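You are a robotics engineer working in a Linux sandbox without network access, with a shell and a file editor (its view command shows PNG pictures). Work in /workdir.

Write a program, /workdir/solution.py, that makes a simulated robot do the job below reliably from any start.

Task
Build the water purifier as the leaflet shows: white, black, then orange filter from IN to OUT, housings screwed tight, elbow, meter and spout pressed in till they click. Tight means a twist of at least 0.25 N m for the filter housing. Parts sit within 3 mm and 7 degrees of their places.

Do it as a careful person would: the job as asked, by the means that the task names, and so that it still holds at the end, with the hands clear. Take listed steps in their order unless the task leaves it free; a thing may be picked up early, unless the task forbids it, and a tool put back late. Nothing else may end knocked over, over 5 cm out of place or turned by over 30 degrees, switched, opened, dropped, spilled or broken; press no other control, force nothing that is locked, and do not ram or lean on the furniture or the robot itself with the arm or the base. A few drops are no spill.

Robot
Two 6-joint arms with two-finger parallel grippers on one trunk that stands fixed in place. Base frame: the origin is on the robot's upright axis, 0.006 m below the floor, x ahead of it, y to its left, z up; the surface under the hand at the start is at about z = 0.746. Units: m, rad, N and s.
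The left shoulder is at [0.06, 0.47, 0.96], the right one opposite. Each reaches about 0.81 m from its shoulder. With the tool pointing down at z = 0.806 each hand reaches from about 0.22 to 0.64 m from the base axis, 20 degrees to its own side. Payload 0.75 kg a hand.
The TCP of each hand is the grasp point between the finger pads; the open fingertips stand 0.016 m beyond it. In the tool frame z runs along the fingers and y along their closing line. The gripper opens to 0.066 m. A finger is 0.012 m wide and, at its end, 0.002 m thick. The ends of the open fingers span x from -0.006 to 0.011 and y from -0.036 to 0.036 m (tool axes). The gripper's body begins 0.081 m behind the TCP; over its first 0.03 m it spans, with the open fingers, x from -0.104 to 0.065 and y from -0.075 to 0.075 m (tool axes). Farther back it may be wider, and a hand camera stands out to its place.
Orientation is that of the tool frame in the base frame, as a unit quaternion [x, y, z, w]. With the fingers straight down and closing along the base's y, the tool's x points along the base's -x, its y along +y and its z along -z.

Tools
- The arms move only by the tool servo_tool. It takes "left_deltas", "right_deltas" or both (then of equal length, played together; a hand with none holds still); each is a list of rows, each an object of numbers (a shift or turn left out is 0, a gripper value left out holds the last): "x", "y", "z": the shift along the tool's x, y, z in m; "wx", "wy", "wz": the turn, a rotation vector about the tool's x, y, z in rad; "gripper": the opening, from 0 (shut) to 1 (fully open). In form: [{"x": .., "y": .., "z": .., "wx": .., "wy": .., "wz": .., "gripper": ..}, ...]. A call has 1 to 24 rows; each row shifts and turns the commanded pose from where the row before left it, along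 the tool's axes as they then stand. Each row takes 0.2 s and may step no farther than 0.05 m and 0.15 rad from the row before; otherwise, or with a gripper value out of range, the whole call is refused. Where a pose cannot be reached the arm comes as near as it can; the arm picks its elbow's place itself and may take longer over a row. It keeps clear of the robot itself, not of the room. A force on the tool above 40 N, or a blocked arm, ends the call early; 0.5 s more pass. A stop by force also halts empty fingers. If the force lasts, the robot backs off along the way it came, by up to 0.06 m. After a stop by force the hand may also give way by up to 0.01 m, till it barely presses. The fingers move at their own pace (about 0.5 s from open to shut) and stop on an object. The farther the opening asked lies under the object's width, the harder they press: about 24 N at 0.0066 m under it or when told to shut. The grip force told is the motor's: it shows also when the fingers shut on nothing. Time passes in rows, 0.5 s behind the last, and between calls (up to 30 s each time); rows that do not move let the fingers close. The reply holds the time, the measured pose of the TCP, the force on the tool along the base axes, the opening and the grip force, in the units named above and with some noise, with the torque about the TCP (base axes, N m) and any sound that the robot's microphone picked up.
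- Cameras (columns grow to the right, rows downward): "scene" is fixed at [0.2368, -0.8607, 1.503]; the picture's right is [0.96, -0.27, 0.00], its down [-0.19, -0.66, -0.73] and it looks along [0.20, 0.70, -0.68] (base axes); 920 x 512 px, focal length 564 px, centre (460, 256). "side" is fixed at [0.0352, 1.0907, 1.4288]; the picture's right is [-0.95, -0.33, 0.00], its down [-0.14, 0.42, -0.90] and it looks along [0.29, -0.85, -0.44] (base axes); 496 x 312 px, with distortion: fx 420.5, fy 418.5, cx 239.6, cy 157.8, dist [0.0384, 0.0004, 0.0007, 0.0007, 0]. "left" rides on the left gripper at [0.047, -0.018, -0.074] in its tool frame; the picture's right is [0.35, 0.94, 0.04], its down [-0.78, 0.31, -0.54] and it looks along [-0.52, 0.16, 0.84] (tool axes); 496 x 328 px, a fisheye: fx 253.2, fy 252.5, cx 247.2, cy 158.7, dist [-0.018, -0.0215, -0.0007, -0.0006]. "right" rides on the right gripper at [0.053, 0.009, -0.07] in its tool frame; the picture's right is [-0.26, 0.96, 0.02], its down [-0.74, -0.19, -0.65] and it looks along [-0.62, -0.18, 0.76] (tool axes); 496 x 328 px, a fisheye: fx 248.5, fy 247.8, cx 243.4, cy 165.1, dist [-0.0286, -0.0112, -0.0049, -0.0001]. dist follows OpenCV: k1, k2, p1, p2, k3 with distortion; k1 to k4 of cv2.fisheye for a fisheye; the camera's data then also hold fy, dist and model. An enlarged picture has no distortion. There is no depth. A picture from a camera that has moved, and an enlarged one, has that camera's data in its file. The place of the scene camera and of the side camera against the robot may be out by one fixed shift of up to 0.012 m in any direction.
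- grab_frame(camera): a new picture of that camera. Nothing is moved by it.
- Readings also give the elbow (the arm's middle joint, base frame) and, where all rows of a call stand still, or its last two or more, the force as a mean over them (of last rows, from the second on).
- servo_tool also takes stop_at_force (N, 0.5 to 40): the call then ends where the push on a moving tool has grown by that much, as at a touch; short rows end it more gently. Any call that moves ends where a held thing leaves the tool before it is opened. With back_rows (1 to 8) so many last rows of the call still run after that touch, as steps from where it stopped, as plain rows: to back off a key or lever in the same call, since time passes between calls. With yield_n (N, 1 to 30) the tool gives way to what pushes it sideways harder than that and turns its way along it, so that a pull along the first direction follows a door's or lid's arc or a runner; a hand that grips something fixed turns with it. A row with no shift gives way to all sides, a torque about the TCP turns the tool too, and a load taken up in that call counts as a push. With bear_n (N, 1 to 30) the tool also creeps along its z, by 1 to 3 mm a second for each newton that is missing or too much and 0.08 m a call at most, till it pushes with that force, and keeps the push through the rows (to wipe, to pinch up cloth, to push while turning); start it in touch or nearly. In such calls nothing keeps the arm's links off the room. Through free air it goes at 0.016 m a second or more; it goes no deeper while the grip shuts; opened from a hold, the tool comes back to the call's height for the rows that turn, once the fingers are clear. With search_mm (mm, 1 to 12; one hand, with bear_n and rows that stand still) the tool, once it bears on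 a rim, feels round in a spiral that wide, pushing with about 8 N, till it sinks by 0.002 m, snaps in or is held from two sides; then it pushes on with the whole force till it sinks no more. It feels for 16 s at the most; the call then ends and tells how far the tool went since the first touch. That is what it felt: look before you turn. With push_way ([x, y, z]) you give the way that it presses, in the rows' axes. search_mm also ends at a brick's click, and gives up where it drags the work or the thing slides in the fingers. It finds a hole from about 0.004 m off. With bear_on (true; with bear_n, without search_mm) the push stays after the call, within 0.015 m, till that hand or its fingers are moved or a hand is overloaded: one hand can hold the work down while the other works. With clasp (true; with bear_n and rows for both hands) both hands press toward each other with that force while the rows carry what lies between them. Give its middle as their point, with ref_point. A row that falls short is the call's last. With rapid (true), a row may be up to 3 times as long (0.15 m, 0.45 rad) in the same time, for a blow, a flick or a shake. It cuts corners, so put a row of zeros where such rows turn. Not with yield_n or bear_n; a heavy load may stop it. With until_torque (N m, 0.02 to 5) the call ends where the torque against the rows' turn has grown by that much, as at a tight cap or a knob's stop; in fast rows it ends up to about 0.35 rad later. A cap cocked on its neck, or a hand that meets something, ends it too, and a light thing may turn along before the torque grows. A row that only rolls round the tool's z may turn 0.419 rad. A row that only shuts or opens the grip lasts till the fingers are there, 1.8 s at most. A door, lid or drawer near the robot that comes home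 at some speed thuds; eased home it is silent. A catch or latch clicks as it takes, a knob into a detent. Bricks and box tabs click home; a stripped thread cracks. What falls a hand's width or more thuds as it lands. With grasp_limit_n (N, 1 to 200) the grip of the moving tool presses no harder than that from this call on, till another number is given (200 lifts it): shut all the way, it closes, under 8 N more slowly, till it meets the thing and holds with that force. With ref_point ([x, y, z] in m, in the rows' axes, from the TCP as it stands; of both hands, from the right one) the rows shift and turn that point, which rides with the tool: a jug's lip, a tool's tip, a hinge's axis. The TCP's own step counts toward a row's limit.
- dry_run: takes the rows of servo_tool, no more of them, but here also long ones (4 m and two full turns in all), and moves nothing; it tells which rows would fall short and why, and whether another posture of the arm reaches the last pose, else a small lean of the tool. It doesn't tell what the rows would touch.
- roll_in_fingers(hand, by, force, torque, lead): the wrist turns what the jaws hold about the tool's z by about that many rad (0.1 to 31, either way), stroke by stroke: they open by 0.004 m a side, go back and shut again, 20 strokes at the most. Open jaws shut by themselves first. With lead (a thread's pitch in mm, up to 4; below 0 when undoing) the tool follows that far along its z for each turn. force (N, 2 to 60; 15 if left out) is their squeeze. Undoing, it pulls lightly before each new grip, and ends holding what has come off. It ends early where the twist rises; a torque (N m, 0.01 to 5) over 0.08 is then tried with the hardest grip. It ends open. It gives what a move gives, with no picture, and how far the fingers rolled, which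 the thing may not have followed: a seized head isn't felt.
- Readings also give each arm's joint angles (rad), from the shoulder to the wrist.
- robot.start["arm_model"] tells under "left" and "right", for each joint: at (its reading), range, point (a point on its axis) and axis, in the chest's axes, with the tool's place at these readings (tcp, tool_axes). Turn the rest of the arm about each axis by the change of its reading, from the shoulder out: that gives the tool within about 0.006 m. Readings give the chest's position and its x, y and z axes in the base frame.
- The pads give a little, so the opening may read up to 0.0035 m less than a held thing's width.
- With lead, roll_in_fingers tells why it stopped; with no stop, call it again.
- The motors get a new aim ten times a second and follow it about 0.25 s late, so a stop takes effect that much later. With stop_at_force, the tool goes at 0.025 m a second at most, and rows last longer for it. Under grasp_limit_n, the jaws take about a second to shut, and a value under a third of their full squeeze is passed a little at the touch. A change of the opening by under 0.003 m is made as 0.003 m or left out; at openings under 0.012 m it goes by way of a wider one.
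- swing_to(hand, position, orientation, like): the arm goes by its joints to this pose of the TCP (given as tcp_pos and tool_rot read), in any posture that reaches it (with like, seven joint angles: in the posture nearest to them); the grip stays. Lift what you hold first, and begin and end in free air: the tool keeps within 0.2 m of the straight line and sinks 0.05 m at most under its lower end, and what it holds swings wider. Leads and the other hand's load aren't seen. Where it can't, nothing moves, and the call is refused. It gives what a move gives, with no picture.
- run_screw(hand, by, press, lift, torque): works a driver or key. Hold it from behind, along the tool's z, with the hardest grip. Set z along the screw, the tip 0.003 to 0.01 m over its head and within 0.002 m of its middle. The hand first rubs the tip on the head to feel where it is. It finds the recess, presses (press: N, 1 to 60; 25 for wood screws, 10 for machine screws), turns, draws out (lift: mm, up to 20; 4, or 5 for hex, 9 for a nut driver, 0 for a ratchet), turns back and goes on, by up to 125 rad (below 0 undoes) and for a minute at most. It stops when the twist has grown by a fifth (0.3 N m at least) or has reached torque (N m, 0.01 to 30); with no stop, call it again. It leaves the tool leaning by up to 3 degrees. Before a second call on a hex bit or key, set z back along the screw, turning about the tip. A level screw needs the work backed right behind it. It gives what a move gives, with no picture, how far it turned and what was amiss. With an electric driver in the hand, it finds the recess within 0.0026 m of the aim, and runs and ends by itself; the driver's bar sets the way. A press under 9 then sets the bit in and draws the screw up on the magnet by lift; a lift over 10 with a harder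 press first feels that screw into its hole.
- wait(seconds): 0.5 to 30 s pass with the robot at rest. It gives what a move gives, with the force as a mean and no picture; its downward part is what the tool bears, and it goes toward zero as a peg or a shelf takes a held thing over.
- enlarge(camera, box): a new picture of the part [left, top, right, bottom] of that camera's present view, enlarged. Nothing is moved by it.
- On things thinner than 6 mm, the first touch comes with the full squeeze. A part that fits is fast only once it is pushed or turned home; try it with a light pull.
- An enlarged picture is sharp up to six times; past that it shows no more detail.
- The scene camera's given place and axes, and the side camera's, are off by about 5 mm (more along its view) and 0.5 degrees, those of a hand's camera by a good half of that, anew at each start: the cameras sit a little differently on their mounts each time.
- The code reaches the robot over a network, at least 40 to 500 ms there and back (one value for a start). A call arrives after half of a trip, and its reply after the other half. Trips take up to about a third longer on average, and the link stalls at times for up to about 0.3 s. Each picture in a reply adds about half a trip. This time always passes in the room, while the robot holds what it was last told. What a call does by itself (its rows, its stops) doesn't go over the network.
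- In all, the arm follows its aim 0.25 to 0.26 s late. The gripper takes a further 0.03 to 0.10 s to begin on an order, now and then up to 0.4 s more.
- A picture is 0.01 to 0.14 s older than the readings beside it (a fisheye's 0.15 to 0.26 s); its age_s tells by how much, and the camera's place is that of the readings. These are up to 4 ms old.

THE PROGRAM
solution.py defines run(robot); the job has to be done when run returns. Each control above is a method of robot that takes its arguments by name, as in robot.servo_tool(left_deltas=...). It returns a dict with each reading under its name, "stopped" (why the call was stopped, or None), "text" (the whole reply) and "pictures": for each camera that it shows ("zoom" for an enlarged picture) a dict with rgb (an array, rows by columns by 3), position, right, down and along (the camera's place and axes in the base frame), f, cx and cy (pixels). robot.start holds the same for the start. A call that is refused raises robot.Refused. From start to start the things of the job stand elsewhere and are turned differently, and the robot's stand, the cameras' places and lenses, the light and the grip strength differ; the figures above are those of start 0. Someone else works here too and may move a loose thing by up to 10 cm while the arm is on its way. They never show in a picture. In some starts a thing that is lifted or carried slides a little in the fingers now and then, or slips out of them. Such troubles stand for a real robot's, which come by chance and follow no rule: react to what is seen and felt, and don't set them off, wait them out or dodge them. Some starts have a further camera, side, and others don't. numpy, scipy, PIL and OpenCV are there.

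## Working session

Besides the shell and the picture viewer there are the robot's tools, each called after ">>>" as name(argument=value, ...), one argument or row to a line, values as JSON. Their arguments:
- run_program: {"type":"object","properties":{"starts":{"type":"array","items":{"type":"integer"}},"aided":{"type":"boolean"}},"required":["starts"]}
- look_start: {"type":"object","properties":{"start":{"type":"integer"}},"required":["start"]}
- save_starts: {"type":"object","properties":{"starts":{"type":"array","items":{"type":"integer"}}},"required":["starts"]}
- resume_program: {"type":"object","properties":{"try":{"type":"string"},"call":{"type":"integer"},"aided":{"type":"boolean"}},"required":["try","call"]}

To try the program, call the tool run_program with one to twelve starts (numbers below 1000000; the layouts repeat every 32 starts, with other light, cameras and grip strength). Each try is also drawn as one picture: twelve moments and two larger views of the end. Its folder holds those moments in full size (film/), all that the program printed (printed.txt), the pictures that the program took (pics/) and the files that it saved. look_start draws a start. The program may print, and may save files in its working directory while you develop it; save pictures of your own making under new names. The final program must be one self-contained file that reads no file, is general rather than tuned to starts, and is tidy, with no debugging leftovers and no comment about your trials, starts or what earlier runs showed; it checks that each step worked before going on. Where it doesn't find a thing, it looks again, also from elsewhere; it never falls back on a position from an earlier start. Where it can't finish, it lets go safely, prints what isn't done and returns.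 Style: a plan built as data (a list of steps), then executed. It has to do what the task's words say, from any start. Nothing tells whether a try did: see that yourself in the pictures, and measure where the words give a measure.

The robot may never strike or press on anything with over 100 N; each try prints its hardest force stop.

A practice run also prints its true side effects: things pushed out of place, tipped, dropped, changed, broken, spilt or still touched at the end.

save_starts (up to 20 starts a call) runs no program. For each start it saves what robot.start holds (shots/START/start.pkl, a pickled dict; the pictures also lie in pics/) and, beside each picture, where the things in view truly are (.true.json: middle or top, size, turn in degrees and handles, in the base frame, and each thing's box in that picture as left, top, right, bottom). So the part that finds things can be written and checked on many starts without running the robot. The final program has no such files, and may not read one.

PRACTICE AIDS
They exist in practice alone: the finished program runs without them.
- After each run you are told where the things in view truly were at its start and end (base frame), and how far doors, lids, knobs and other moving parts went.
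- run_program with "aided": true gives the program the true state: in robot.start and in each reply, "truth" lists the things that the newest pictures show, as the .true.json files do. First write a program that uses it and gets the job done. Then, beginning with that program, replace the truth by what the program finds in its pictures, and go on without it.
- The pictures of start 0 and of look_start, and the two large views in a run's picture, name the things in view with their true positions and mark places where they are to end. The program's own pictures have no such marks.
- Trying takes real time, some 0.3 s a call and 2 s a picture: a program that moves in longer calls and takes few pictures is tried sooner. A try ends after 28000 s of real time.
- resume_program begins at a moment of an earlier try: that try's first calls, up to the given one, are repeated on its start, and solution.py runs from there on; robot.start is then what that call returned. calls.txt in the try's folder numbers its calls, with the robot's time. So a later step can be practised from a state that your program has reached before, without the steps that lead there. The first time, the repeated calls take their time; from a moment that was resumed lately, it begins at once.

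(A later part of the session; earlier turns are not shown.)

View /workdir/runs/040_start123/film.png

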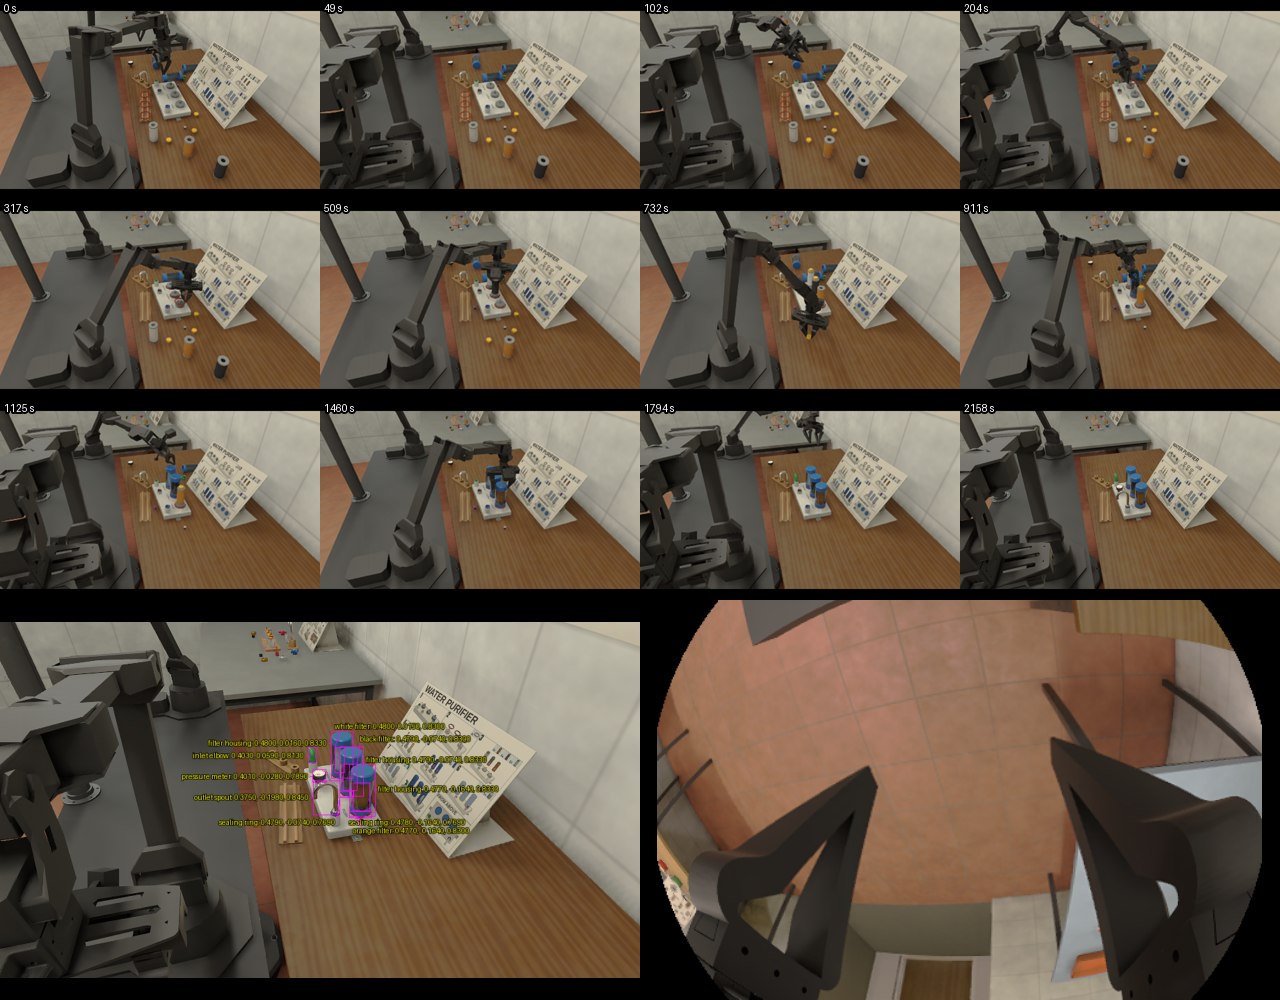

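```bash
cd /workdir && cat tools/ends.sh; tail -3 runs/040_start123/calls.txt | cut -c1-400; for s in 120 121 122 123 124 125 126 127; do echo == $s; grep -i -o "^ *[0-9]*[^|]*\(click\|thud\|crack\|slid\|left the\)[^.]*" runs/040_start$s/calls.txt | cut -c1-200 | head -12; done
```

```text
#!/bin/bash
# final SEEN per step + last torque of each housing
for d in runs/$1_start*; do echo -n "${d#*_start}: "; awk '/STEP/{if(s)printf "%s | ",s; if(t)printf "T%s | ",t; s="";t=""} /SEEN (plug|elbow|spout|meter|housing) True/{gsub(/[][]/," "); if($4=="elbow"||$4=="spout") s=substr($4,1,2)" "$8" y"$11; else s=substr($4,1,1)$8} /TURN/{gsub(/[][]/," ");t=$NF} END{print ""}' $d/log.txt; done
1184 2152.3 s servo_tool
1185 2152.8 s enlarge
1186 2157.9 s servo_tool
== 120
== 121
== 122
== 123
== 124
== 125
== 126
== 127
```

>>> run_program(
  starts=[128,129,130,131,164,133,134,135],
)

```text
start 128: the program ran to its end; ended at 1922 s after 1317 calls; force stops 0; side effects: none; picture: runs/041_start128/film.png
truly, at the start (base frame, m): sealing ring middle [0.335, -0.027, 0.763], turned 99.0 degrees; white filter middle [0.454, -0.326, 0.794], turned 52.0 degrees; filter plug middle [0.516, -0.413, 0.755], turned -53.0 degrees; sealing ring middle [0.346, -0.117, 0.763], turned 97.0 degrees; black filter middle [0.593, -0.472, 0.794], turned -7.0 degrees; filter plug middle [0.675, 0.083, 0.755], turned 20.0 degrees; sealing ring middle [0.356, -0.206, 0.763], turned -64.0 degrees; orange filter middle [0.416, -0.414, 0.794], turned 152.0 degrees; filter plug middle [0.47, -0.499, 0.755], turned 16.0 degrees; inlet strainer middle [0.565, -0.561, 0.755], turned -157.0 degrees; flow restrictor middle [0.316, -0.321, 0.755], turned 160.0 degrees; filter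 housing middle [0.669, 0.235, 0.776], turned 96.0 degrees; filter housing middle [0.4, 0.363, 0.776], turned -162.0 degrees; filter housing middle [0.514, 0.181, 0.776], turned -75.0 degrees; inlet elbow middle [0.361, 0.259, 0.755], turned 60.0 degrees; pressure meter middle [0.583, 0.075, 0.767], turned -111.0 degrees
truly, at the end (base frame, m): sealing ring middle [0.544, -0.047, 0.779], turned 114.0 degrees; white filter middle [0.543, -0.047, 0.84], turned -108.0 degrees; filter plug middle [0.543, -0.047, 0.888], turned 59.0 degrees; sealing ring middle [0.547, -0.227, 0.779], turned -59.0 degrees; black filter middle [0.546, -0.137, 0.84], turned 86.0 degrees; filter plug middle [0.549, -0.227, 0.888], turned 91.0 degrees; sealing ring middle [0.545, -0.137, 0.779], turned 79.0 degrees; orange filter middle [0.548, -0.227, 0.84], turned -36.0 degrees; filter plug middle [0.547, -0.137, 0.888], turned -102.0 degrees; inlet strainer middle [0.464, -0.014, 0.785], turned -55.0 degrees; flow restrictor middle [0.471, -0.264, 0.785], turned -87.0 degrees; filter housing middle [0.548, -0.227, 0.843], turned -73.0 degrees; filter housing middle [0.543, -0.047, 0.843], turned -80.0 degrees; filter housing middle [0.545, -0.137, 0.843], turned -86.0 degrees; inlet elbow middle [0.464, -0.007, 0.823], turned -88.0 degrees; pressure meter middle [0.466, -0.094, 0.799], turned -159.0 degrees
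Stopped, because no hand can bring the spout to its place. Not done: click the spout into OUT.

start 129: the program ran to its end; ended at 1911 s after 1366 calls; force stops 0; side effects: none; picture: runs/041_start129/film.png
truly, at the start (base frame, m): sealing ring middle [0.384, 0.002, 0.765], turned -91.0 degrees; white filter middle [0.662, -0.124, 0.796], turned -47.0 degrees; filter plug middle [0.575, -0.255, 0.757], turned -30.0 degrees; sealing ring middle [0.379, -0.088, 0.765], turned -98.0 degrees; black filter middle [0.619, -0.33, 0.796], turned -26.0 degrees; filter plug middle [0.685, 0.114, 0.757], turned -90.0 degrees; sealing ring middle [0.374, -0.178, 0.765], turned -112.0 degrees; orange filter middle [0.502, -0.284, 0.796], turned 15.0 degrees; filter plug middle [0.726, -0.428, 0.757], turned 13.0 degrees; inlet strainer middle [0.457, -0.357, 0.757], turned 38.0 degrees; flow restrictor middle [0.502, -0.335, 0.757], turned 88.0 degrees; filter housing middle [0.66, 0.026, 0.778], turned 83.0 degrees; filter housing middle [0.462, 0.501, 0.778], turned 150.0 degrees; filter housing middle [0.524, 0.385, 0.778], turned 5.0 degrees; inlet elbow middle [0.347, 0.302, 0.758], turned 121.0 degrees; pressure meter middle [0.687, 0.398, 0.769], turned -3.0 degrees
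truly, at the end (base frame, m): sealing ring middle [0.559, 0.074, 0.781], turned -126.0 degrees; white filter middle [0.56, 0.074, 0.842], turned -57.0 degrees; filter plug middle [0.56, 0.075, 0.891], turned -59.0 degrees; sealing ring middle [0.566, -0.016, 0.781], turned -76.0 degrees; black filter middle [0.567, -0.016, 0.842], turned -41.0 degrees; filter plug middle [0.574, -0.107, 0.891], turned -55.0 degrees; sealing ring middle [0.574, -0.105, 0.781], turned 80.0 degrees; orange filter middle [0.574, -0.106, 0.842], turned 178.0 degrees; filter plug middle [0.567, -0.016, 0.89], turned 29.0 degrees; inlet strainer middle [0.478, 0.102, 0.787], turned -138.0 degrees; flow restrictor middle [0.499, -0.147, 0.787], turned -97.0 degrees; filter housing middle [0.567, -0.016, 0.845], turned 152.0 degrees; filter housing middle [0.559, 0.074, 0.845], turned 95.0 degrees; filter housing middle [0.574, -0.106, 0.845], turned -97.0 degrees; inlet elbow middle [0.478, 0.109, 0.825], turned -85.0 degrees; pressure meter middle [0.485, 0.022, 0.802], turned 2.0 degrees
The purifier is built.

start 130: the program ran to its end; ended at 2107 s after 1274 calls; force stops 0; side effects: none; picture: runs/041_start130/film.png
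truly, at the start (base frame, m): sealing ring middle [0.348, 0.025, 0.748], turned 92.0 degrees; white filter middle [0.767, -0.32, 0.779], turned 42.0 degrees; filter plug middle [0.278, -0.112, 0.74], turned 29.0 degrees; sealing ring middle [0.352, -0.071, 0.748], turned -88.0 degrees; black filter middle [0.335, -0.256, 0.779], turned -70.0 degrees; filter plug middle [0.429, -0.449, 0.74], turned 171.0 degrees; sealing ring middle [0.353, -0.155, 0.748], turned 92.0 degrees; orange filter middle [0.489, -0.35, 0.779], turned 86.0 degrees; filter plug middle [0.413, -0.1, 0.74], turned -34.0 degrees; inlet strainer middle [0.454, -0.256, 0.74], turned 132.0 degrees; flow restrictor middle [0.519, -0.244, 0.74], turned -68.0 degrees; filter housing middle [0.351, 0.443, 0.761], turned 29.0 degrees; filter housing middle [0.538, 0.184, 0.761], turned -175.0 degrees; filter housing middle [0.607, 0.417, 0.761], turned -150.0 degrees; inlet elbow middle [0.527, 0.275, 0.741], turned -14.0 degrees; pressure meter middle [0.303, 0.191, 0.752], turned 84.0 degrees
truly, at the end (base frame, m): sealing ring middle [0.521, 0.034, 0.764], turned 34.0 degrees; white filter middle [0.522, 0.034, 0.826], turned 85.0 degrees; filter plug middle [0.523, 0.036, 0.874], turned 54.0 degrees; sealing ring middle [0.533, -0.146, 0.764], turned -145.0 degrees; black filter middle [0.527, -0.056, 0.825], turned 69.0 degrees; filter plug middle [0.532, -0.145, 0.873], turned -100.0 degrees; sealing ring middle [0.527, -0.056, 0.764], turned -72.0 degrees; orange filter middle [0.533, -0.145, 0.825], turned -23.0 degrees; filter plug middle [0.526, -0.056, 0.873], turned 19.0 degrees; inlet strainer middle [0.441, 0.064, 0.77], turned 108.0 degrees; flow restrictor middle [0.458, -0.186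, 0.77], turned -137.0 degrees; filter housing middle [0.527, -0.056, 0.828], turned -174.0 degrees; filter housing middle [0.533, -0.145, 0.828], turned -147.0 degrees; filter housing middle [0.521, 0.034, 0.828], turned -155.0 degrees; inlet elbow middle [0.44, 0.071, 0.808], turned -87.0 degrees; pressure meter middle [0.446, -0.016, 0.785], turned -152.0 degrees
The purifier is built.

start 131: the program ran to its end; ended at 2156 s after 1175 calls; force stops 0; side effects: none; picture: runs/041_start131/film.png
truly, at the start (base frame, m): sealing ring middle [0.323, -0.09, 0.765], turned -86.0 degrees; white filter middle [0.424, -0.435, 0.796], turned -17.0 degrees; filter plug middle [0.467, -0.328, 0.757], turned -79.0 degrees; sealing ring middle [0.324, -0.177, 0.765], turned 71.0 degrees; black filter middle [0.644, -0.181, 0.796], turned 19.0 degrees; filter plug middle [0.496, -0.297, 0.757], turned 31.0 degrees; sealing ring middle [0.327, -0.265, 0.765], turned 92.0 degrees; orange filter middle [0.576, -0.345, 0.796], turned -93.0 degrees; filter plug middle [0.668, -0.335, 0.757], turned 20.0 degrees; inlet strainer middle [0.585, -0.109, 0.757], turned -106.0 degrees; flow restrictor middle [0.604, -0.267, 0.757], turned -158.0 degrees; filter housing middle [0.374, 0.369, 0.778], turned 157.0 degrees; filter housing middle [0.6, 0.188, 0.778], turned 62.0 degrees; filter housing middle [0.452, 0.257, 0.778], turned 12.0 degrees; inlet elbow middle [0.492, 0.127, 0.758], turned 112.0 degrees; pressure meter middle [0.505, 0.364, 0.769], turned 4.0 degrees
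truly, at the end (base frame, m): sealing ring middle [0.517, -0.188, 0.781], turned 171.0 degrees; white filter middle [0.495, -0.009, 0.842], turned -152.0 degrees; filter plug middle [0.506, -0.098, 0.89], turned 169.0 degrees; sealing ring middle [0.495, -0.009, 0.781], turned -92.0 degrees; black filter middle [0.506, -0.098, 0.842], turned 56.0 degrees; filter plug middle [0.494, -0.009, 0.89], turned 29.0 degrees; sealing ring middle [0.506, -0.098, 0.781], turned -145.0 degrees; orange filter middle [0.517, -0.188, 0.842], turned -106.0 degrees; filter plug middle [0.516, -0.188, 0.89], turned 67.0 degrees; flow restrictor middle [0.443, -0.232, 0.787], turned 151.0 degrees; filter housing middle [0.506, -0.098, 0.845], turned 158.0 degrees; filter housing middle [0.516, -0.188, 0.845], turned -16.0 degrees; filter housing middle [0.495, -0.009, 0.845], turned 98.0 degrees; inlet elbow middle [0.413, 0.024, 0.825], turned -83.0 degrees; pressure meter middle [0.423, -0.063, 0.801], turned 112.0 degrees; outlet spout middle [0.42, -0.235, 0.857], turned -82.0 degrees
The purifier is built.

start 164: the program ran to its end; ended at 1953 s after 1100 calls; force stops 0; side effects: none; picture: runs/041_start164/film.png
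truly, at the start (base frame, m): sealing ring middle [0.3, -0.055, 0.753], turned 102.0 degrees; white filter middle [0.503, -0.622, 0.784], turned -110.0 degrees; filter plug middle [0.499, -0.489, 0.745], turned 161.0 degrees; sealing ring middle [0.314, -0.148, 0.753], turned -103.0 degrees; black filter middle [0.42, -0.418, 0.784], turned -172.0 degrees; filter plug middle [0.245, -0.23, 0.745], turned 74.0 degrees; sealing ring middle [0.329, -0.234, 0.753], turned 95.0 degrees; orange filter middle [0.537, -0.334, 0.784], turned -136.0 degrees; filter plug middle [0.347, -0.322, 0.745], turned -168.0 degrees; inlet strainer middle [0.249, 0.06, 0.746], turned -166.0 degrees; flow restrictor middle [0.324, -0.511, 0.746], turned 4.0 degrees; filter housing middle [0.568, 0.115, 0.766], turned 127.0 degrees; filter housing middle [0.363, 0.386, 0.766], turned -84.0 degrees; filter housing middle [0.43, 0.106, 0.766], turned 130.0 degrees; inlet elbow middle [0.322, 0.252, 0.747], turned 156.0 degrees; pressure meter middle [0.258, 0.294, 0.758], turned 50.0 degrees
truly, at the end (base frame, m): sealing ring middle [0.494, -0.127, 0.769], turned 107.0 degrees; white filter middle [0.487, -0.037, 0.831], turned 123.0 degrees; filter plug middle [0.495, -0.127, 0.878], turned -15.0 degrees; sealing ring middle [0.501, -0.216, 0.769], turned -153.0 degrees; black filter middle [0.495, -0.126, 0.83], turned 14.0 degrees; filter plug middle [0.501, -0.217, 0.879], turned -152.0 degrees; sealing ring middle [0.487, -0.036, 0.769], turned -81.0 degrees; orange filter middle [0.502, -0.216, 0.831], turned -162.0 degrees; filter plug middle [0.488, -0.037, 0.879], turned 86.0 degrees; inlet strainer middle [0.406, -0.009, 0.776], turned 54.0 degrees; filter housing middle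 [0.502, -0.216, 0.833], turned -46.0 degrees; filter housing middle [0.494, -0.127, 0.833], turned 146.0 degrees; filter housing middle [0.487, -0.037, 0.833], turned 97.0 degrees; inlet elbow middle [0.405, -0.002, 0.813], turned -85.0 degrees; pressure meter middle [0.413, -0.088, 0.79], turned 146.0 degrees; outlet spout middle [0.404, -0.26, 0.845], turned -86.0 degrees
The purifier is built.

start 133: the program ran to its end; ended at 1762 s after 1171 calls; force stops 0; side effects: none; picture: runs/041_start133/film.png
truly, at the start (base frame, m): sealing ring middle [0.288, 0.019, 0.76], turned -77.0 degrees; white filter middle [0.36, -0.308, 0.791], turned -105.0 degrees; filter plug middle [0.59, -0.313, 0.752], turned 13.0 degrees; sealing ring middle [0.31, -0.068, 0.76], turned -79.0 degrees; black filter middle [0.327, -0.412, 0.791], turned -60.0 degrees; filter plug middle [0.617, -0.452, 0.752], turned -28.0 degrees; sealing ring middle [0.332, -0.155, 0.76], turned 104.0 degrees; orange filter middle [0.509, -0.328, 0.791], turned -87.0 degrees; filter plug middle [0.612, -0.104, 0.752], turned -151.0 degrees; inlet strainer middle [0.597, -0.173, 0.753], turned -79.0 degrees; flow restrictor middle [0.527, 0.133, 0.753], turned 151.0 degrees; filter housing middle [0.595, 0.045, 0.773], turned -57.0 degrees; filter housing middle [0.404, 0.373, 0.773], turned 14.0 degrees; filter housing middle [0.711, 0.251, 0.773], turned -70.0 degrees; inlet elbow middle [0.329, 0.101, 0.753], turned -76.0 degrees; pressure meter middle [0.542, 0.215, 0.765], turned -55.0 degrees
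truly, at the end (base frame, m): sealing ring middle [0.487, -0.002, 0.776], turned 13.0 degrees; white filter middle [0.486, -0.001, 0.838], turned 147.0 degrees; filter plug middle [0.487, 0.001, 0.886], turned 112.0 degrees; sealing ring middle [0.487, -0.093, 0.776], turned 71.0 degrees; black filter middle [0.487, -0.092, 0.837], turned 91.0 degrees; filter plug middle [0.487, -0.092, 0.886], turned 33.0 degrees; sealing ring middle [0.489, -0.182, 0.776], turned -106.0 degrees; orange filter middle [0.488, -0.182, 0.837], turned 33.0 degrees; filter plug middle [0.488, -0.182, 0.885], turned 130.0 degrees; inlet strainer middle [0.408, 0.032, 0.783], turned -155.0 degrees; flow restrictor middle [0.411, -0.219, 0.783], turned 138.0 degrees; filter housing middle [0.487, -0.092, 0.84], turned 136.0 degrees; filter housing middle [0.486, -0.002, 0.84], turned 178.0 degrees; filter housing middle [0.488, -0.182, 0.84], turned -30.0 degrees; inlet elbow middle [0.408, 0.039, 0.82], turned -89.0 degrees; pressure meter middle [0.409, -0.048, 0.797], turned 15.0 degrees
The purifier is built.

start 134: the program ran to its end; ended at 1981 s after 1360 calls; force stops 0; side effects: none; picture: runs/041_start134/film.png
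truly, at the start (base frame, m): sealing ring middle [0.381, -0.022, 0.754], turned 105.0 degrees; white filter middle [0.618, -0.27, 0.785], turned 71.0 degrees; filter plug middle [0.405, -0.273, 0.746], turned -68.0 degrees; sealing ring middle [0.406, -0.114, 0.754], turned -76.0 degrees; black filter middle [0.453, -0.445, 0.785], turned -121.0 degrees; filter plug middle [0.526, -0.415, 0.746], turned -168.0 degrees; sealing ring middle [0.43, -0.201, 0.754], turned 105.0 degrees; orange filter middle [0.713, -0.117, 0.785], turned -107.0 degrees; filter plug middle [0.428, -0.35, 0.746], turned -54.0 degrees; inlet strainer middle [0.366, 0.347, 0.747], turned 93.0 degrees; flow restrictor middle [0.704, -0.559, 0.747], turned -149.0 degrees; filter housing middle [0.659, 0.136, 0.767], turned -65.0 degrees; filter housing middle [0.529, 0.211, 0.767], turned 101.0 degrees; filter housing middle [0.482, 0.408, 0.767], turned 66.0 degrees; inlet elbow middle [0.485, 0.114, 0.747], turned 137.0 degrees; pressure meter middle [0.718, 0.329, 0.759], turned 27.0 degrees
truly, at the end (base frame, m): sealing ring middle [0.575, 0.014, 0.77], turned 120.0 degrees; white filter middle [0.575, 0.013, 0.831], turned 38.0 degrees; filter plug middle [0.594, -0.166, 0.879], turned 120.0 degrees; sealing ring middle [0.585, -0.076, 0.77], turned -79.0 degrees; black filter middle [0.585, -0.076, 0.831], turned -11.0 degrees; filter plug middle [0.575, 0.014, 0.879], turned -41.0 degrees; sealing ring middle [0.595, -0.166, 0.77], turned 100.0 degrees; orange filter middle [0.594, -0.166, 0.831], turned -78.0 degrees; filter plug middle [0.585, -0.076, 0.88], turned 102.0 degrees; inlet strainer middle [0.493, 0.039, 0.777], turned 179.0 degrees; flow restrictor middle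 [0.522, -0.209, 0.777], turned -143.0 degrees; filter housing middle [0.575, 0.013, 0.834], turned 177.0 degrees; filter housing middle [0.595, -0.166, 0.834], turned 116.0 degrees; filter housing middle [0.585, -0.076, 0.834], turned 158.0 degrees; inlet elbow middle [0.493, 0.046, 0.814], turned -85.0 degrees; pressure meter middle [0.502, -0.04, 0.791], turned -7.0 degrees
The purifier is built.

start 135: the program ran to its end; ended at 2343 s after 1342 calls; force stops 2, the hardest at 52 N; side effects: none; picture: runs/041_start135/film.png
truly, at the start (base frame, m): sealing ring middle [0.329, -0.007, 0.76], turned -72.0 degrees; white filter middle [0.516, -0.571, 0.791], turned 61.0 degrees; filter plug middle [0.536, -0.264, 0.752], turned -168.0 degrees; sealing ring middle [0.327, -0.096, 0.76], turned -92.0 degrees; black filter middle [0.44, -0.246, 0.791], turned -58.0 degrees; filter plug middle [0.313, -0.328, 0.752], turned 52.0 degrees; sealing ring middle [0.326, -0.187, 0.76], turned 89.0 degrees; orange filter middle [0.601, -0.117, 0.791], turned -127.0 degrees; filter plug middle [0.462, -0.321, 0.752], turned -112.0 degrees; inlet strainer middle [0.287, -0.266, 0.752], turned 10.0 degrees; flow restrictor middle [0.372, 0.429, 0.752], turned 30.0 degrees; filter housing middle [0.534, 0.157, 0.773], turned -5.0 degrees; filter housing middle [0.553, 0.25, 0.773], turned -20.0 degrees; filter housing middle [0.438, 0.32, 0.773], turned 59.0 degrees; inlet elbow middle [0.351, 0.109, 0.753], turned -3.0 degrees; pressure meter middle [0.304, 0.371, 0.764], turned 23.0 degrees
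truly, at the end (base frame, m): sealing ring middle [0.492, 0.038, 0.776], turned 27.0 degrees; white filter middle [0.493, 0.037, 0.837], turned -149.0 degrees; filter plug middle [0.494, -0.052, 0.887], turned -66.0 degrees; sealing ring middle [0.495, -0.053, 0.776], turned 112.0 degrees; black filter middle [0.495, -0.052, 0.837], turned -146.0 degrees; filter plug middle [0.493, 0.038, 0.885], turned -86.0 degrees; sealing ring middle [0.496, -0.143, 0.776], turned 158.0 degrees; orange filter middle [0.496, -0.142, 0.837], turned -69.0 degrees; filter plug middle [0.495, -0.142, 0.886], turned 167.0 degrees; inlet strainer middle [0.415, 0.071, 0.782], turned -128.0 degrees; flow restrictor middle [0.419, -0.179, 0.782], turned 63.0 degrees; filter housing middle [0.493, 0.037, 0.84], turned 82.0 degrees; filter housing middle [0.496, -0.143, 0.84], turned -171.0 degrees; filter housing middle [0.495, -0.053, 0.84], turned 162.0 degrees; inlet elbow middle [0.415, 0.078, 0.82], turned -90.0 degrees; pressure meter middle [0.416, -0.009, 0.797], turned 173.0 degrees
Stopped, because no hand can bring the spout to its place. Not done: click the spout into OUT.
```

View /workdir/runs/041_start128/film.png

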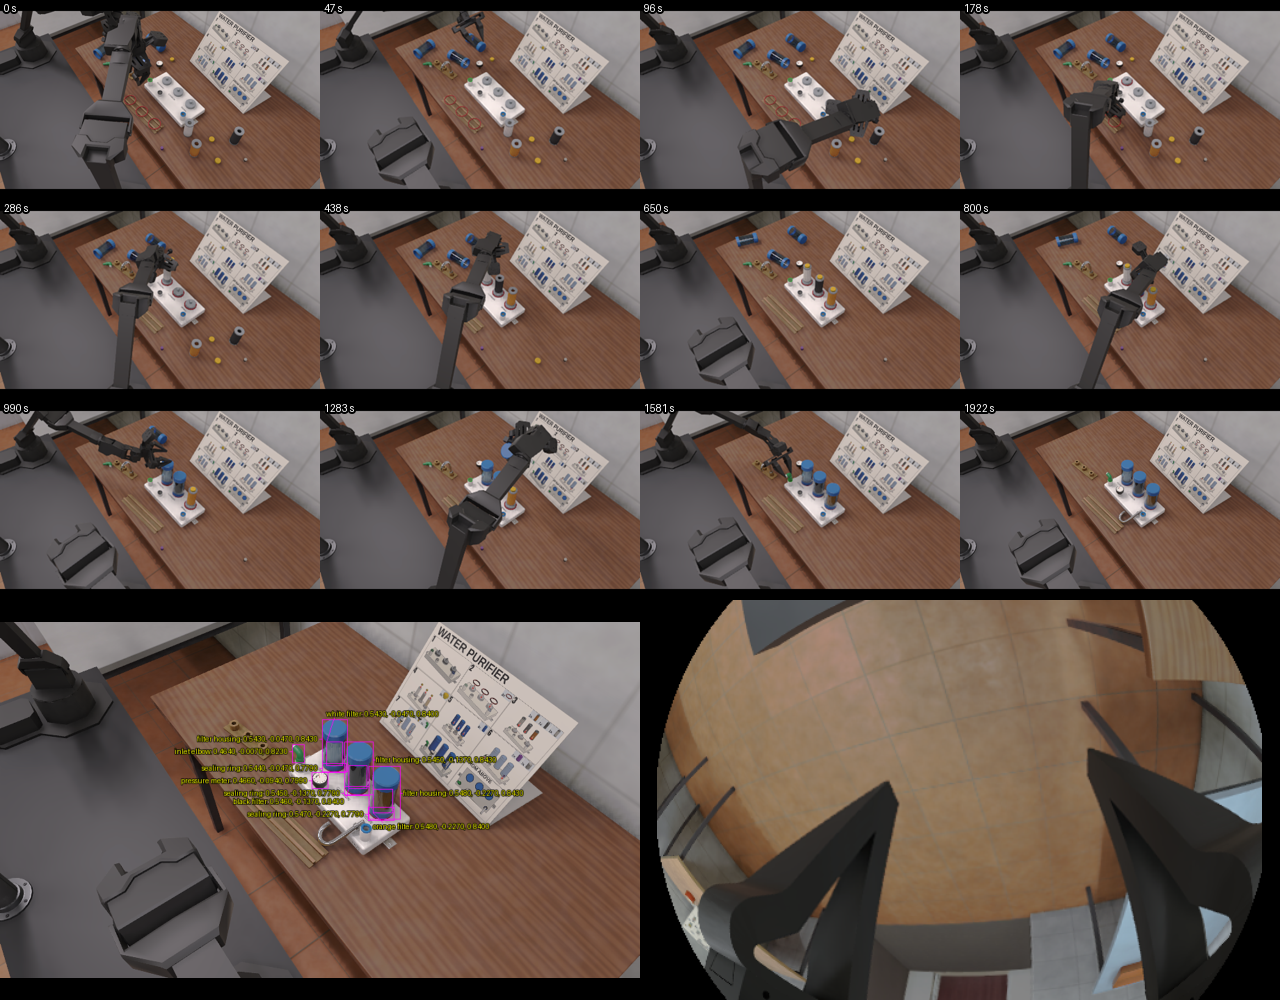

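View /workdir/runs/041_start135/film.png

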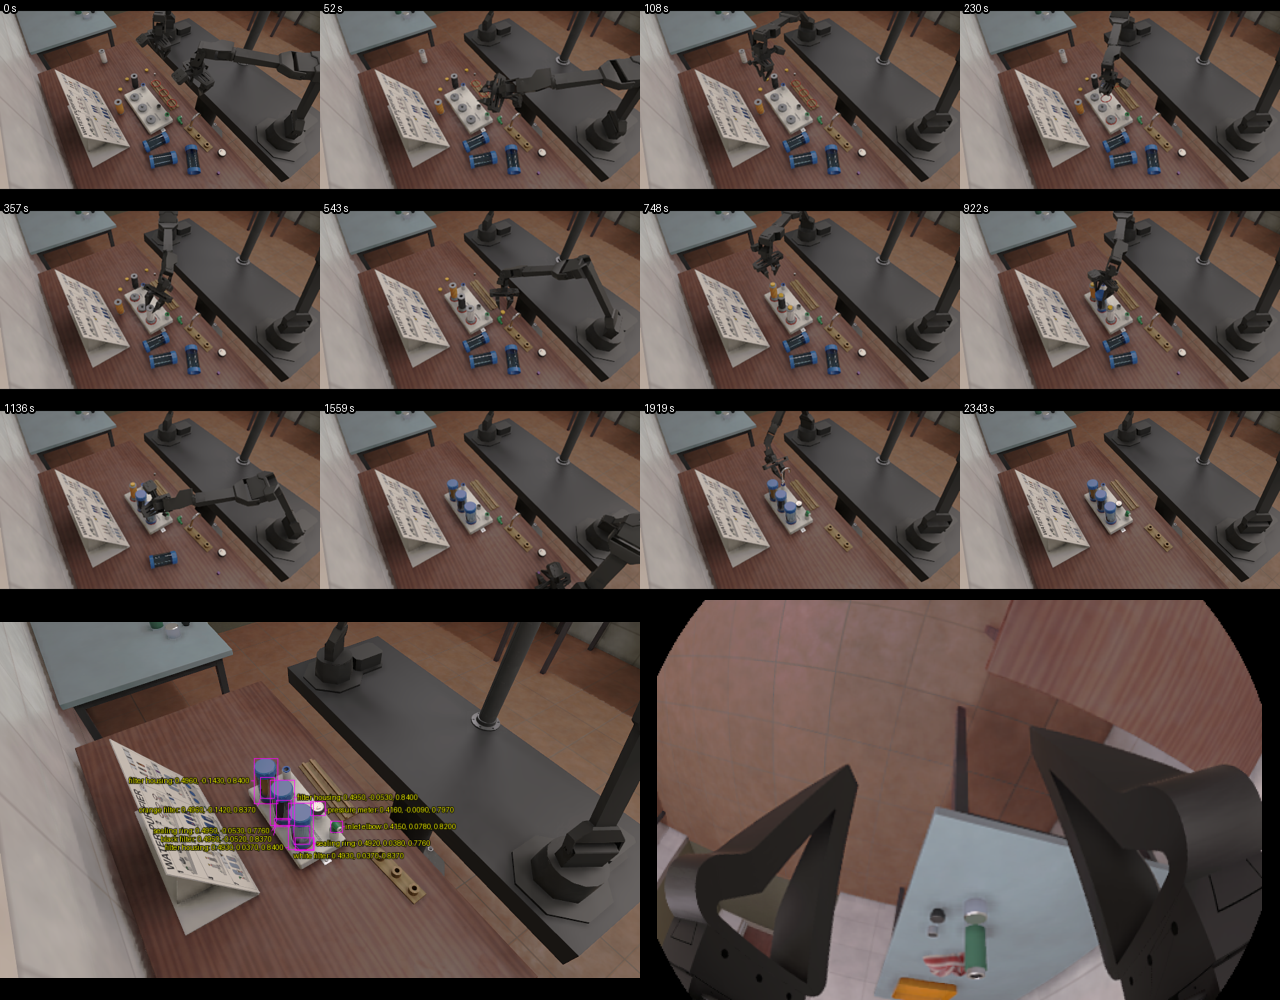

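```bash
cd /workdir && cat src/h_reach.py
```

```text
# ---------------------------------------------------------------------------------------------- grasps and relays

# The hand's frame in the part's frame, the part's width between the fingers, and how much the hold is disliked.
Hold = namedtuple("Hold", "frame width cost")
# One carry: the part, the arm, its hold, where the part is let go, and whether that is its goal.
Leg = namedtuple("Leg", "thing arm hold stop last")


class Stop(namedtuple("Stop", "base local entries push", defaults=((0.0,), 0))):
    """A part's pose on a frame where it is taken or let go, the heights over that at which it enters or meets
    something, and the hardest push that it gets there."""

    @property
    def pose(self):
        return self.base.pose @ self.local

    def offset(self, thing):
        return thing.pose[:3, 3] - self.pose[:3, 3]

    def holds(self, thing):
        """Whether the part has entered what takes it here."""
        offset, entry = self.offset(thing), self.entries[-1]
        return entry > 0 and norm(offset[:2]) < 5 * MM and offset[2] < min(entry - 2.5 * MM, 7 * MM)


AZIMUTHS = frames(np.zeros(3), spin(2, np.arange(0, 360, 10) * DEG))
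BACKING = 0.06
HOVER = 0.018
LEG_COST = 2.0
# The ports in which a fitting may stand loosely for a new hold, and how deep it then stands.
RELAY_PORTS = {"elbow": ("IN",), "spout": ("OUT", "METER")}
LOOSE_DEPTH = 0.014
PORT_INSERTS = {"IN": "strainer", "OUT": "restrictor"}


def opening_for(width):
    return min(width + 14 * MM, 3 * width, FULL_OPENING)


def way_back(thing, place, hand):
    """The shift by which open fingers leave a part at that place: up past its top, as far as that keeps it between
    them; but from the spout, whose arch may be in that way, they draw straight back."""
    if thing.name == "spout":
        return -0.11 * hand[..., :3, 2]
    closing, top = hand[..., :3, 1], apply(place, thing.shape.skin)[:, 2].max()
    length = np.maximum(top + 0.022 - hand[..., 2:3, 3], BACKING)
    return length * unit(Z - closing * closing[..., 2:] - 0.01 * hand[..., :3, 2])


def hand_on(grip, closing, approach):
    """The hand's frame on a part that it holds at the grip."""
    rotation, tip = np.c_[cross(closing, approach), closing, approach], FINGER[0, 2]
    origin = grip.point - rotation @ (3.45 - 0.08 * grip.bite, 0, tip - grip.bite)
    if grip.floor is not None and approach[2] < -0.45:
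        pad = origin + np.array([(x, 0, tip - back) for back in range(12)
                                 for x in np.linspace(-1.55 - 0.365 * back, 8.45 + 0.2 * back, 11)]) @ rotation.T
        rise = max(grip.floor - pad[:, 2].min(), 0) * Z
        touching = pad[np.abs((pad + rise - grip.point)[:, 2]) < 1.5]
        origin = origin + rise + (grip.point - touching.mean(0)) * (1, 1, 0)
    return pose(origin * MM, rotation)


@functools.cache
def holds_of(name):
    """The ways to hold a part; those of a round one stand for every turn about its axis."""
    kind, holds = KINDS[name], []
    tilts = np.arange(0 if kind.round else -170, 181, 5 if len(kind.grips) == 1 else 10) * DEG

    def gap(hand, balls):
        return (kind.shape.distance(apply(hand, balls[:, :3])) - balls[:, 3]).min()

    for grip in kind.grips:
        ways = [Y] if kind.round else [turn(angle * DEG * Z) @ X for angle in range(0, 180, 15)]
        wide, shut = np.vstack([finger_balls(opening_for(grip.width * MM)), BODY * MM]), finger_balls(grip.width * MM)
        for closing, tilt, flip in itertools.product(ways if grip.closing is None else [grip.closing], tilts, (1, -1)):
            frame = hand_on(grip, flip * closing, turn(closing * tilt) @ -Z)
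            if gap(frame, wide) > 2.5 * MM and gap(frame, shut) > -1.5 * MM:
                holds.append(Hold(frame, grip.width * MM, grip.cost + 0.25 * min(tilt ** 2, 1.2)))
    return holds


def posture_costs(arm, thing, stop, hands):
    """The strain of taking or leaving a part at the stop with the hand at each of these frames. A round part that is
    held in the stop already is best left as it is turned."""
    backs, lifts = hands.copy(), hands.copy()
    backs[..., :3, 3] += way_back(thing, stop.pose, hands)
    lifts[..., 2, 3] += stop.entries[0] + HOVER
    q = arm.posture(np.stack([hands, backs, lifts]))
    slanted = np.abs(hands[..., 2, 1])
    mishaps = sum((step_size(hands, shunned) < 3) * (np.linalg.norm((hands - shunned)[..., 3], axis=-1) < 0.015)
                  for shunned in arm.shunned)
    turns = np.abs(q[0] - arm.q).max(-1) * (arm.load is thing and thing.kind.round and stop.holds(thing))
    return np.where((np.ptp(q, axis=0).max(-1) < 1.3) & (hands[..., 2, 2] < 0.05) & (slanted < 0.75),
                    strain(q).max(0) + strain(q[0]) + 2 * slanted ** 2 + 0.7 * mishaps ** 2 + 0.5 * turns, np.inf)


def room_costs(cell, arm, thing, place, hands, width, foreseen):
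    """How tight it is for the hand to come to each of these frames and leave: by the part itself, and by all else."""
    backs = way_back(thing, place, hands)
    shares = np.linspace(0, 1, 12 if thing.name == "spout" else 4) ** 1.3
    ways = np.repeat(hands[:, None], len(shares), axis=1)
    ways[..., :3, 3] += backs[:, None] * shares[:, None]
    q, opening = arm.posture(ways), opening_for(width)
    own = gaps_to(thing.shape, place, *arm.balls(q, opening)).min((1, 2)) / (opening - width) * 2
    middles, radii = arm.balls(q, opening, finger_balls(width)[::2, :3])
    gaps = np.min([clearances(cell, middles, radii, [thing])]
                  + [gaps_to(*obstacle, middles, radii) for obstacle in foreseen], axis=0)
    tips, body = gaps[..., radii == 0].min((1, 2)), gaps[..., radii > 0].min((1, 2))
    costs = (0.6 * ramp(-tips, -4 * MM, 0) ** 2 + 3 * ramp(-tips, 0.5 * MM, 2.5 * MM)
             + 1.5 * ramp(-body, -0.02, 0) ** 2 + 3 * ramp(-body, -2 * MM, MM))
    return (np.where(own > 0.3, 3 * ramp(-own, -0.8, 0) ** 2, np.inf),
            np.where((tips > -2.5 * MM) & (body > -MM), costs, np.inf))


def overhung(cell, thing):
    """Whether a loose part would be knocked from below as this one is lifted."""
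    points = apply(thing.pose, thing.shape.skin) + np.linspace(0.015, 0.075, 7)[:, None, None] * Z
    return any(gaps_to(other.shape, other.pose, points, np.zeros(1)).min() < -2 * MM
               for other in cell.loose if other is not thing)


def free_spots(cell, thing, rest, apart, count):
    """Spots on the table, in its frame, with room for the part in that resting pose."""
    low, high, sides = cell.ground.min_bound, cell.ground.max_bound, cell.ground.equations
    spots = np.stack(np.meshgrid(*(np.arange(a, b, 0.02) for a, b in zip(low, high)), [0]), -1).reshape(-1, 3)
    spots = spots[(spots[:, :2] @ sides[:, :2].T + sides[:, 2]).max(1) < -0.01]
    radius = np.linalg.norm(apply(rest, thing.shape.skin)[:, :2], axis=1).max()
    columns = apply(cell.table.pose, spots[:, None] + np.array([0.004, 0.02, 0.06])[:, None] * Z)
    room = np.min([gaps_to(other.shape, other.pose, columns, np.array(radius)).min(1)
                   for other in cell.known if other is not thing], axis=0)
    room = np.minimum(room, 0.035) - 0.01 * np.linalg.norm(spots - (0.4, 0, 0), axis=1)
    return list(spots[peaks(spots, room, apart, count, 0.008)])


def table_stops(cell, thing):
    """Where the part may be put down on the table, in each way that suits it; an upset one also on its side."""
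    stops, upset = [], thing.toppled_at(thing.pose) or (thing.kind.round and thing.pose[2, 2] < -0.5)
    for down in (X, -Z) if upset else thing.kind.relays:
        rest = resting(thing.shape, down)
        if thing.kind.round and abs(down[2]) == 1:
            stops += [Stop(cell.table, shifted(rest, spot)) for spot in free_spots(cell, thing, rest, 0.05, 60)]
        else:
            stops += [Stop(cell.table, pose(spot) @ spun @ rest)
                      for spot in free_spots(cell, thing, rest, 0.09, 24) for spun in AZIMUTHS[::3]]
    return stops


def port_stops(cell, thing, later=False):
    """Where a fitting may stand loosely: in its ports, if they are free and have their inserts, now or later."""
    ports = [port for port in RELAY_PORTS.get(thing.name, ())
             if later or all(insert.fitted for insert in cell.named(PORT_INSERTS.get(port)))]
    feet = [np.array(PORTS[port]) * MM - LOOSE_DEPTH * Z for port in ports]
    others = [inverse(cell.manifold.pose) @ other.pose
              for other in cell.known if other.name in FITTINGS and other is not thing]
    return [Stop(cell.manifold, pose(foot) @ spun, (LOOSE_DEPTH,)) for foot in feet for spun in AZIMUTHS[::3]
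            if all(norm(other[:3, 3] - foot) > 0.01 for other in others)]


def ledge_stops(cell, thing):
    """Where a round part may stand for a moment on the manifold."""
    spots = [apply(cell.manifold.local, np.array([-0.064, y, 0])) for y in (-0.07, -0.045, -0.02)]
    return [Stop(cell.table, pose(spot)) for spot in spots if thing.kind.round
            and all(norm(other.local[:2, 3] - spot[:2]) > 0.09 for other in cell.loose if other is not thing)]


class Carries:
    """The cheapest chain of carries that takes a part to the first of the stops, by way of the others if need be.

    The room for the hand is checked only where a chain needs it. Foreseen obstacles are pairs of a shape and its
    pose; with early, the part goes to a relay now, before they are there. A toppled part is stood up first."""

    def __init__(self, cell, thing, stops, foreseen=(), early=False):
        self.cell, self.thing, self.foreseen, self.early = cell, thing, foreseen, early
        self.stops = [Stop(thing.parent, thing.local, (thing.depth,))] + stops
        bearer = cell.arm_with(thing)
        holds = holds_of(thing.name) + ([Hold(inverse(thing.local), bearer.opening + MM, 2)] if bearer else [])
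        self.options = [(arm, hold) for arm in cell.arms.values() for hold in holds]
        self.azimuths = AZIMUTHS if thing.kind.round else AZIMUTHS[:1]
        self.costs = np.full((len(self.stops), len(self.options), len(self.azimuths)), np.inf, np.float32)
        self.checked = np.zeros(self.costs.shape[:2], bool)
        turned = self.azimuths @ np.array([hold.frame for hold in holds])[:, None]
        dislikes = np.array([hold.cost for hold in holds])[:, None] + np.zeros(turned.shape[:2])
        for i, stop in enumerate(self.stops):
            hands = stop.pose @ turned
            lows = hands[..., 2, 3] + (hands[..., 2, :3] @ (BODY[:, :3] * MM).T - BODY[:, 3] * MM).min(-1)
            for costs, arm in zip(np.split(self.costs[i], 2), cell.arms.values()):
                wrists = hands[..., :3, 3] - HAND_LENGTH * hands[..., :3, 2] - SHOULDERS[arm.side]
                fine = (lows > cell.table.pose[2, 3]) & ((wrists ** 2).sum(-1) < 0.61 ** 2) & (hands[..., 2, 2] < 0.05)
                costs[fine] = posture_costs(arm, thing, stop, hands[fine]) + (dislikes[fine] + LEG_COST) / 2
        self.held = (1 + HANDS.index(bearer.side)) * len(holds) - 1 if bearer else None
        if bearer:
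            self.costs[0], self.checked[0] = np.inf, True
            self.costs[0, self.held, 0] = 0
        elif overhung(cell, thing):
            self.costs[0] = np.inf
        self.least = self.costs.min(2)
        places = [thing.taken_from if bearer else thing.pose] + [stop.pose for stop in stops]
        self.last_leg_costs = np.array([4 * LEG_COST * thing.toppled_at(place) for place in places])
        self.last_leg_costs[0] += np.inf if early else 0

    def check(self, i, k):
        (arm, hold), place, fine = self.options[k], self.stops[i].pose, np.isfinite(self.costs[i, k])
        own, others = room_costs(self.cell, arm, self.thing, place, place @ self.azimuths[fine] @ hold.frame,
                                 hold.width, () if self.early and i == 0 else self.foreseen)
        self.costs[i, k, fine] += others if k == self.held else others + own
        if i == 1 and not self.thing.kind.round and self.stops[1].holds(self.thing):
            self.costs[1, k] += free_turn(self.cell, arm, self.thing, hold.frame, hold.width, self.stops[1]) is None
        self.least[i, k], self.checked[i, k] = self.costs[i, k].min(), True

    def chain(self):
        """The cost of the cheapest chain, and its carries, each as (from, option, to)."""
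        totals, trail = np.where(np.arange(len(self.stops)) == 0, 0, np.inf), {}
        for count in range(4):
            taken = totals[:, None] + self.least
            taken[0 if count else 1:2] = np.inf
            left, taken_last = taken.min(0) + self.least, taken + self.last_leg_costs[:, None]
            left[1:2] = taken_last.min(0) + self.least[1:2]
            for i in np.flatnonzero(left.min(1) < totals):
                k = left[i].argmin()
                totals[i], trail[i] = left[i, k], ((taken_last if i == 1 else taken)[:, k].argmin(), k, i)
        carries = [trail[1]] if 1 in trail else []
        while carries and carries[0][0] != 0:
            carries.insert(0, trail[carries[0][0]])
        return totals[1], carries

    def best(self):
        """The cost of the cheapest chain that has room, and its first leg."""
        for _ in range(2000):
            cost, carries = self.chain()
            if not carries:
                break
            unchecked = {(i, k) for start, k, end in carries for i in (start, end) if not self.checked[i, k]}
            for i, k in unchecked:
                self.check(i, k)
            if not unchecked:
                start, k, end = carries[0]
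                (arm, hold), stop = self.options[k], self.stops[end]
                taken, left = (self.azimuths[self.costs[i, k].argmin()] for i in (start, end))
                return cost, Leg(self.thing, arm, hold._replace(frame=taken @ hold.frame),
                                 stop._replace(local=stop.local @ left @ inverse(taken)), end == 1)
        return np.inf, None


def cheapest(choices):
    return min((carries.best() for carries in choices), key=lambda plan: plan[0], default=(np.inf, None))


def next_leg(cell, things, goal, foreseen=()):
    """The cost of bringing the handiest of the parts to the goal, and the first leg of that."""
    cost, leg = cheapest(Carries(cell, thing, [goal], foreseen) for thing in things)
    if cost < 2 * LEG_COST + 0.3:
        return cost, leg
    relays = [table_stops(cell, thing) + ledge_stops(cell, thing) + port_stops(cell, thing, bool(foreseen))
              for thing in things]
    return cheapest(Carries(cell, thing, [goal] + stops, foreseen) for thing, stops in zip(things, relays))


def early_leg(cell, thing, goal, foreseen):
    """The cost of bringing the part to the goal if it is first set aside on the table, and that first leg."""
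    return Carries(cell, thing, [goal] + table_stops(cell, thing), foreseen, early=True).best()


def better_early(cell, thing, goal, foreseen):
    """Whether the foreseen obstacles would make the part much harder to fetch than it is now."""
    if all(norm((place[:3, 3] - thing.middle)[:2]) > 0.25 for _, place in foreseen):
        return False
    with cell.without([other for other in cell.loose if other is not thing]):
        late = next_leg(cell, [thing], goal, foreseen)[0]
        return late > 2 * LEG_COST + 1 and early_leg(cell, thing, goal, foreseen)[0] + 1 < late


def clearing_leg(cell, thing, wanted):
    """The leg, if any, that takes a part out of the way of the wanted one: to a spare port, or else to the table."""
    stops = [stop for stop in table_stops(cell, thing) if norm((stop.pose[:3, 3] - wanted.middle)[:2]) > 0.2]
    stops.sort(key=lambda stop: step_size(stop.pose, thing.pose) + stop.pose[0, 3] / 0.03)
    for some in (port_stops(cell, thing) if wanted.name != "meter" else [], stops[:12], stops[12:80]):
        leg = cheapest(Carries(cell, thing, [stop]) for stop in some)[1]
        if leg:
            return leg._replace(last=False)
    return None


def resting_leg(cell, thing):
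    """The leg, if any, that puts a held part down on the nearest free spot, with the least turn that lets it rest."""
    down = -thing.pose[2, :3]
    spun = turn(yaw_of(down) * Z) if thing.kind.round else np.eye(3)
    for way in sorted((spun @ way for way in thing.kind.downs), key=lambda way: angle_between(way, down)):
        rest = resting(thing.shape, way)
        rest = pose(rotation=thing.pose[:3, :3] @ turn_onto(unit(way), down) @ rest[:3, :3].T) @ rest
        for spot in sorted(free_spots(cell, thing, rest, 0.05, 60), key=lambda spot: norm((spot - thing.middle)[:2])):
            leg = Carries(cell, thing, [Stop(cell.table, shifted(rest, spot))]).best()[1]
            if leg:
                return leg._replace(last=False)
    return None


def longest_stroke(cell, thing):
    """The leg whose hold can turn an upright part farthest clockwise from where it takes it, and that angle."""
    carries, best, best_worth = Carries(cell, thing, []), None, 0
    for k in np.flatnonzero(np.isfinite(carries.costs[0]).sum(1) > 2):
        carries.check(0, k)
        (arm, hold), costs = carries.options[k], carries.costs[0, k] - LEG_COST / 2
        q = arm.posture(thing.pose @ AZIMUTHS @ hold.frame)
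        smooth = np.abs(q - np.roll(q, 1, axis=0)).max(1) < 0.5
        for first, count in itertools.product(range(len(AZIMUTHS)), range(2, 19)):
            passed = np.arange(first, first - count - 1, -1)
            worth = smooth[passed[:-1]].all() * (count - 1.7) / (1.5 + hold.cost + costs[passed].max())
            if worth > best_worth:
                taken = hold._replace(frame=AZIMUTHS[first] @ hold.frame)
                best, best_worth = (Leg(thing, arm, taken, carries.stops[0], False), count * 10 * DEG), worth
    if not best:
        raise Trouble(f"no room to turn the {thing.name}")
    return best
```

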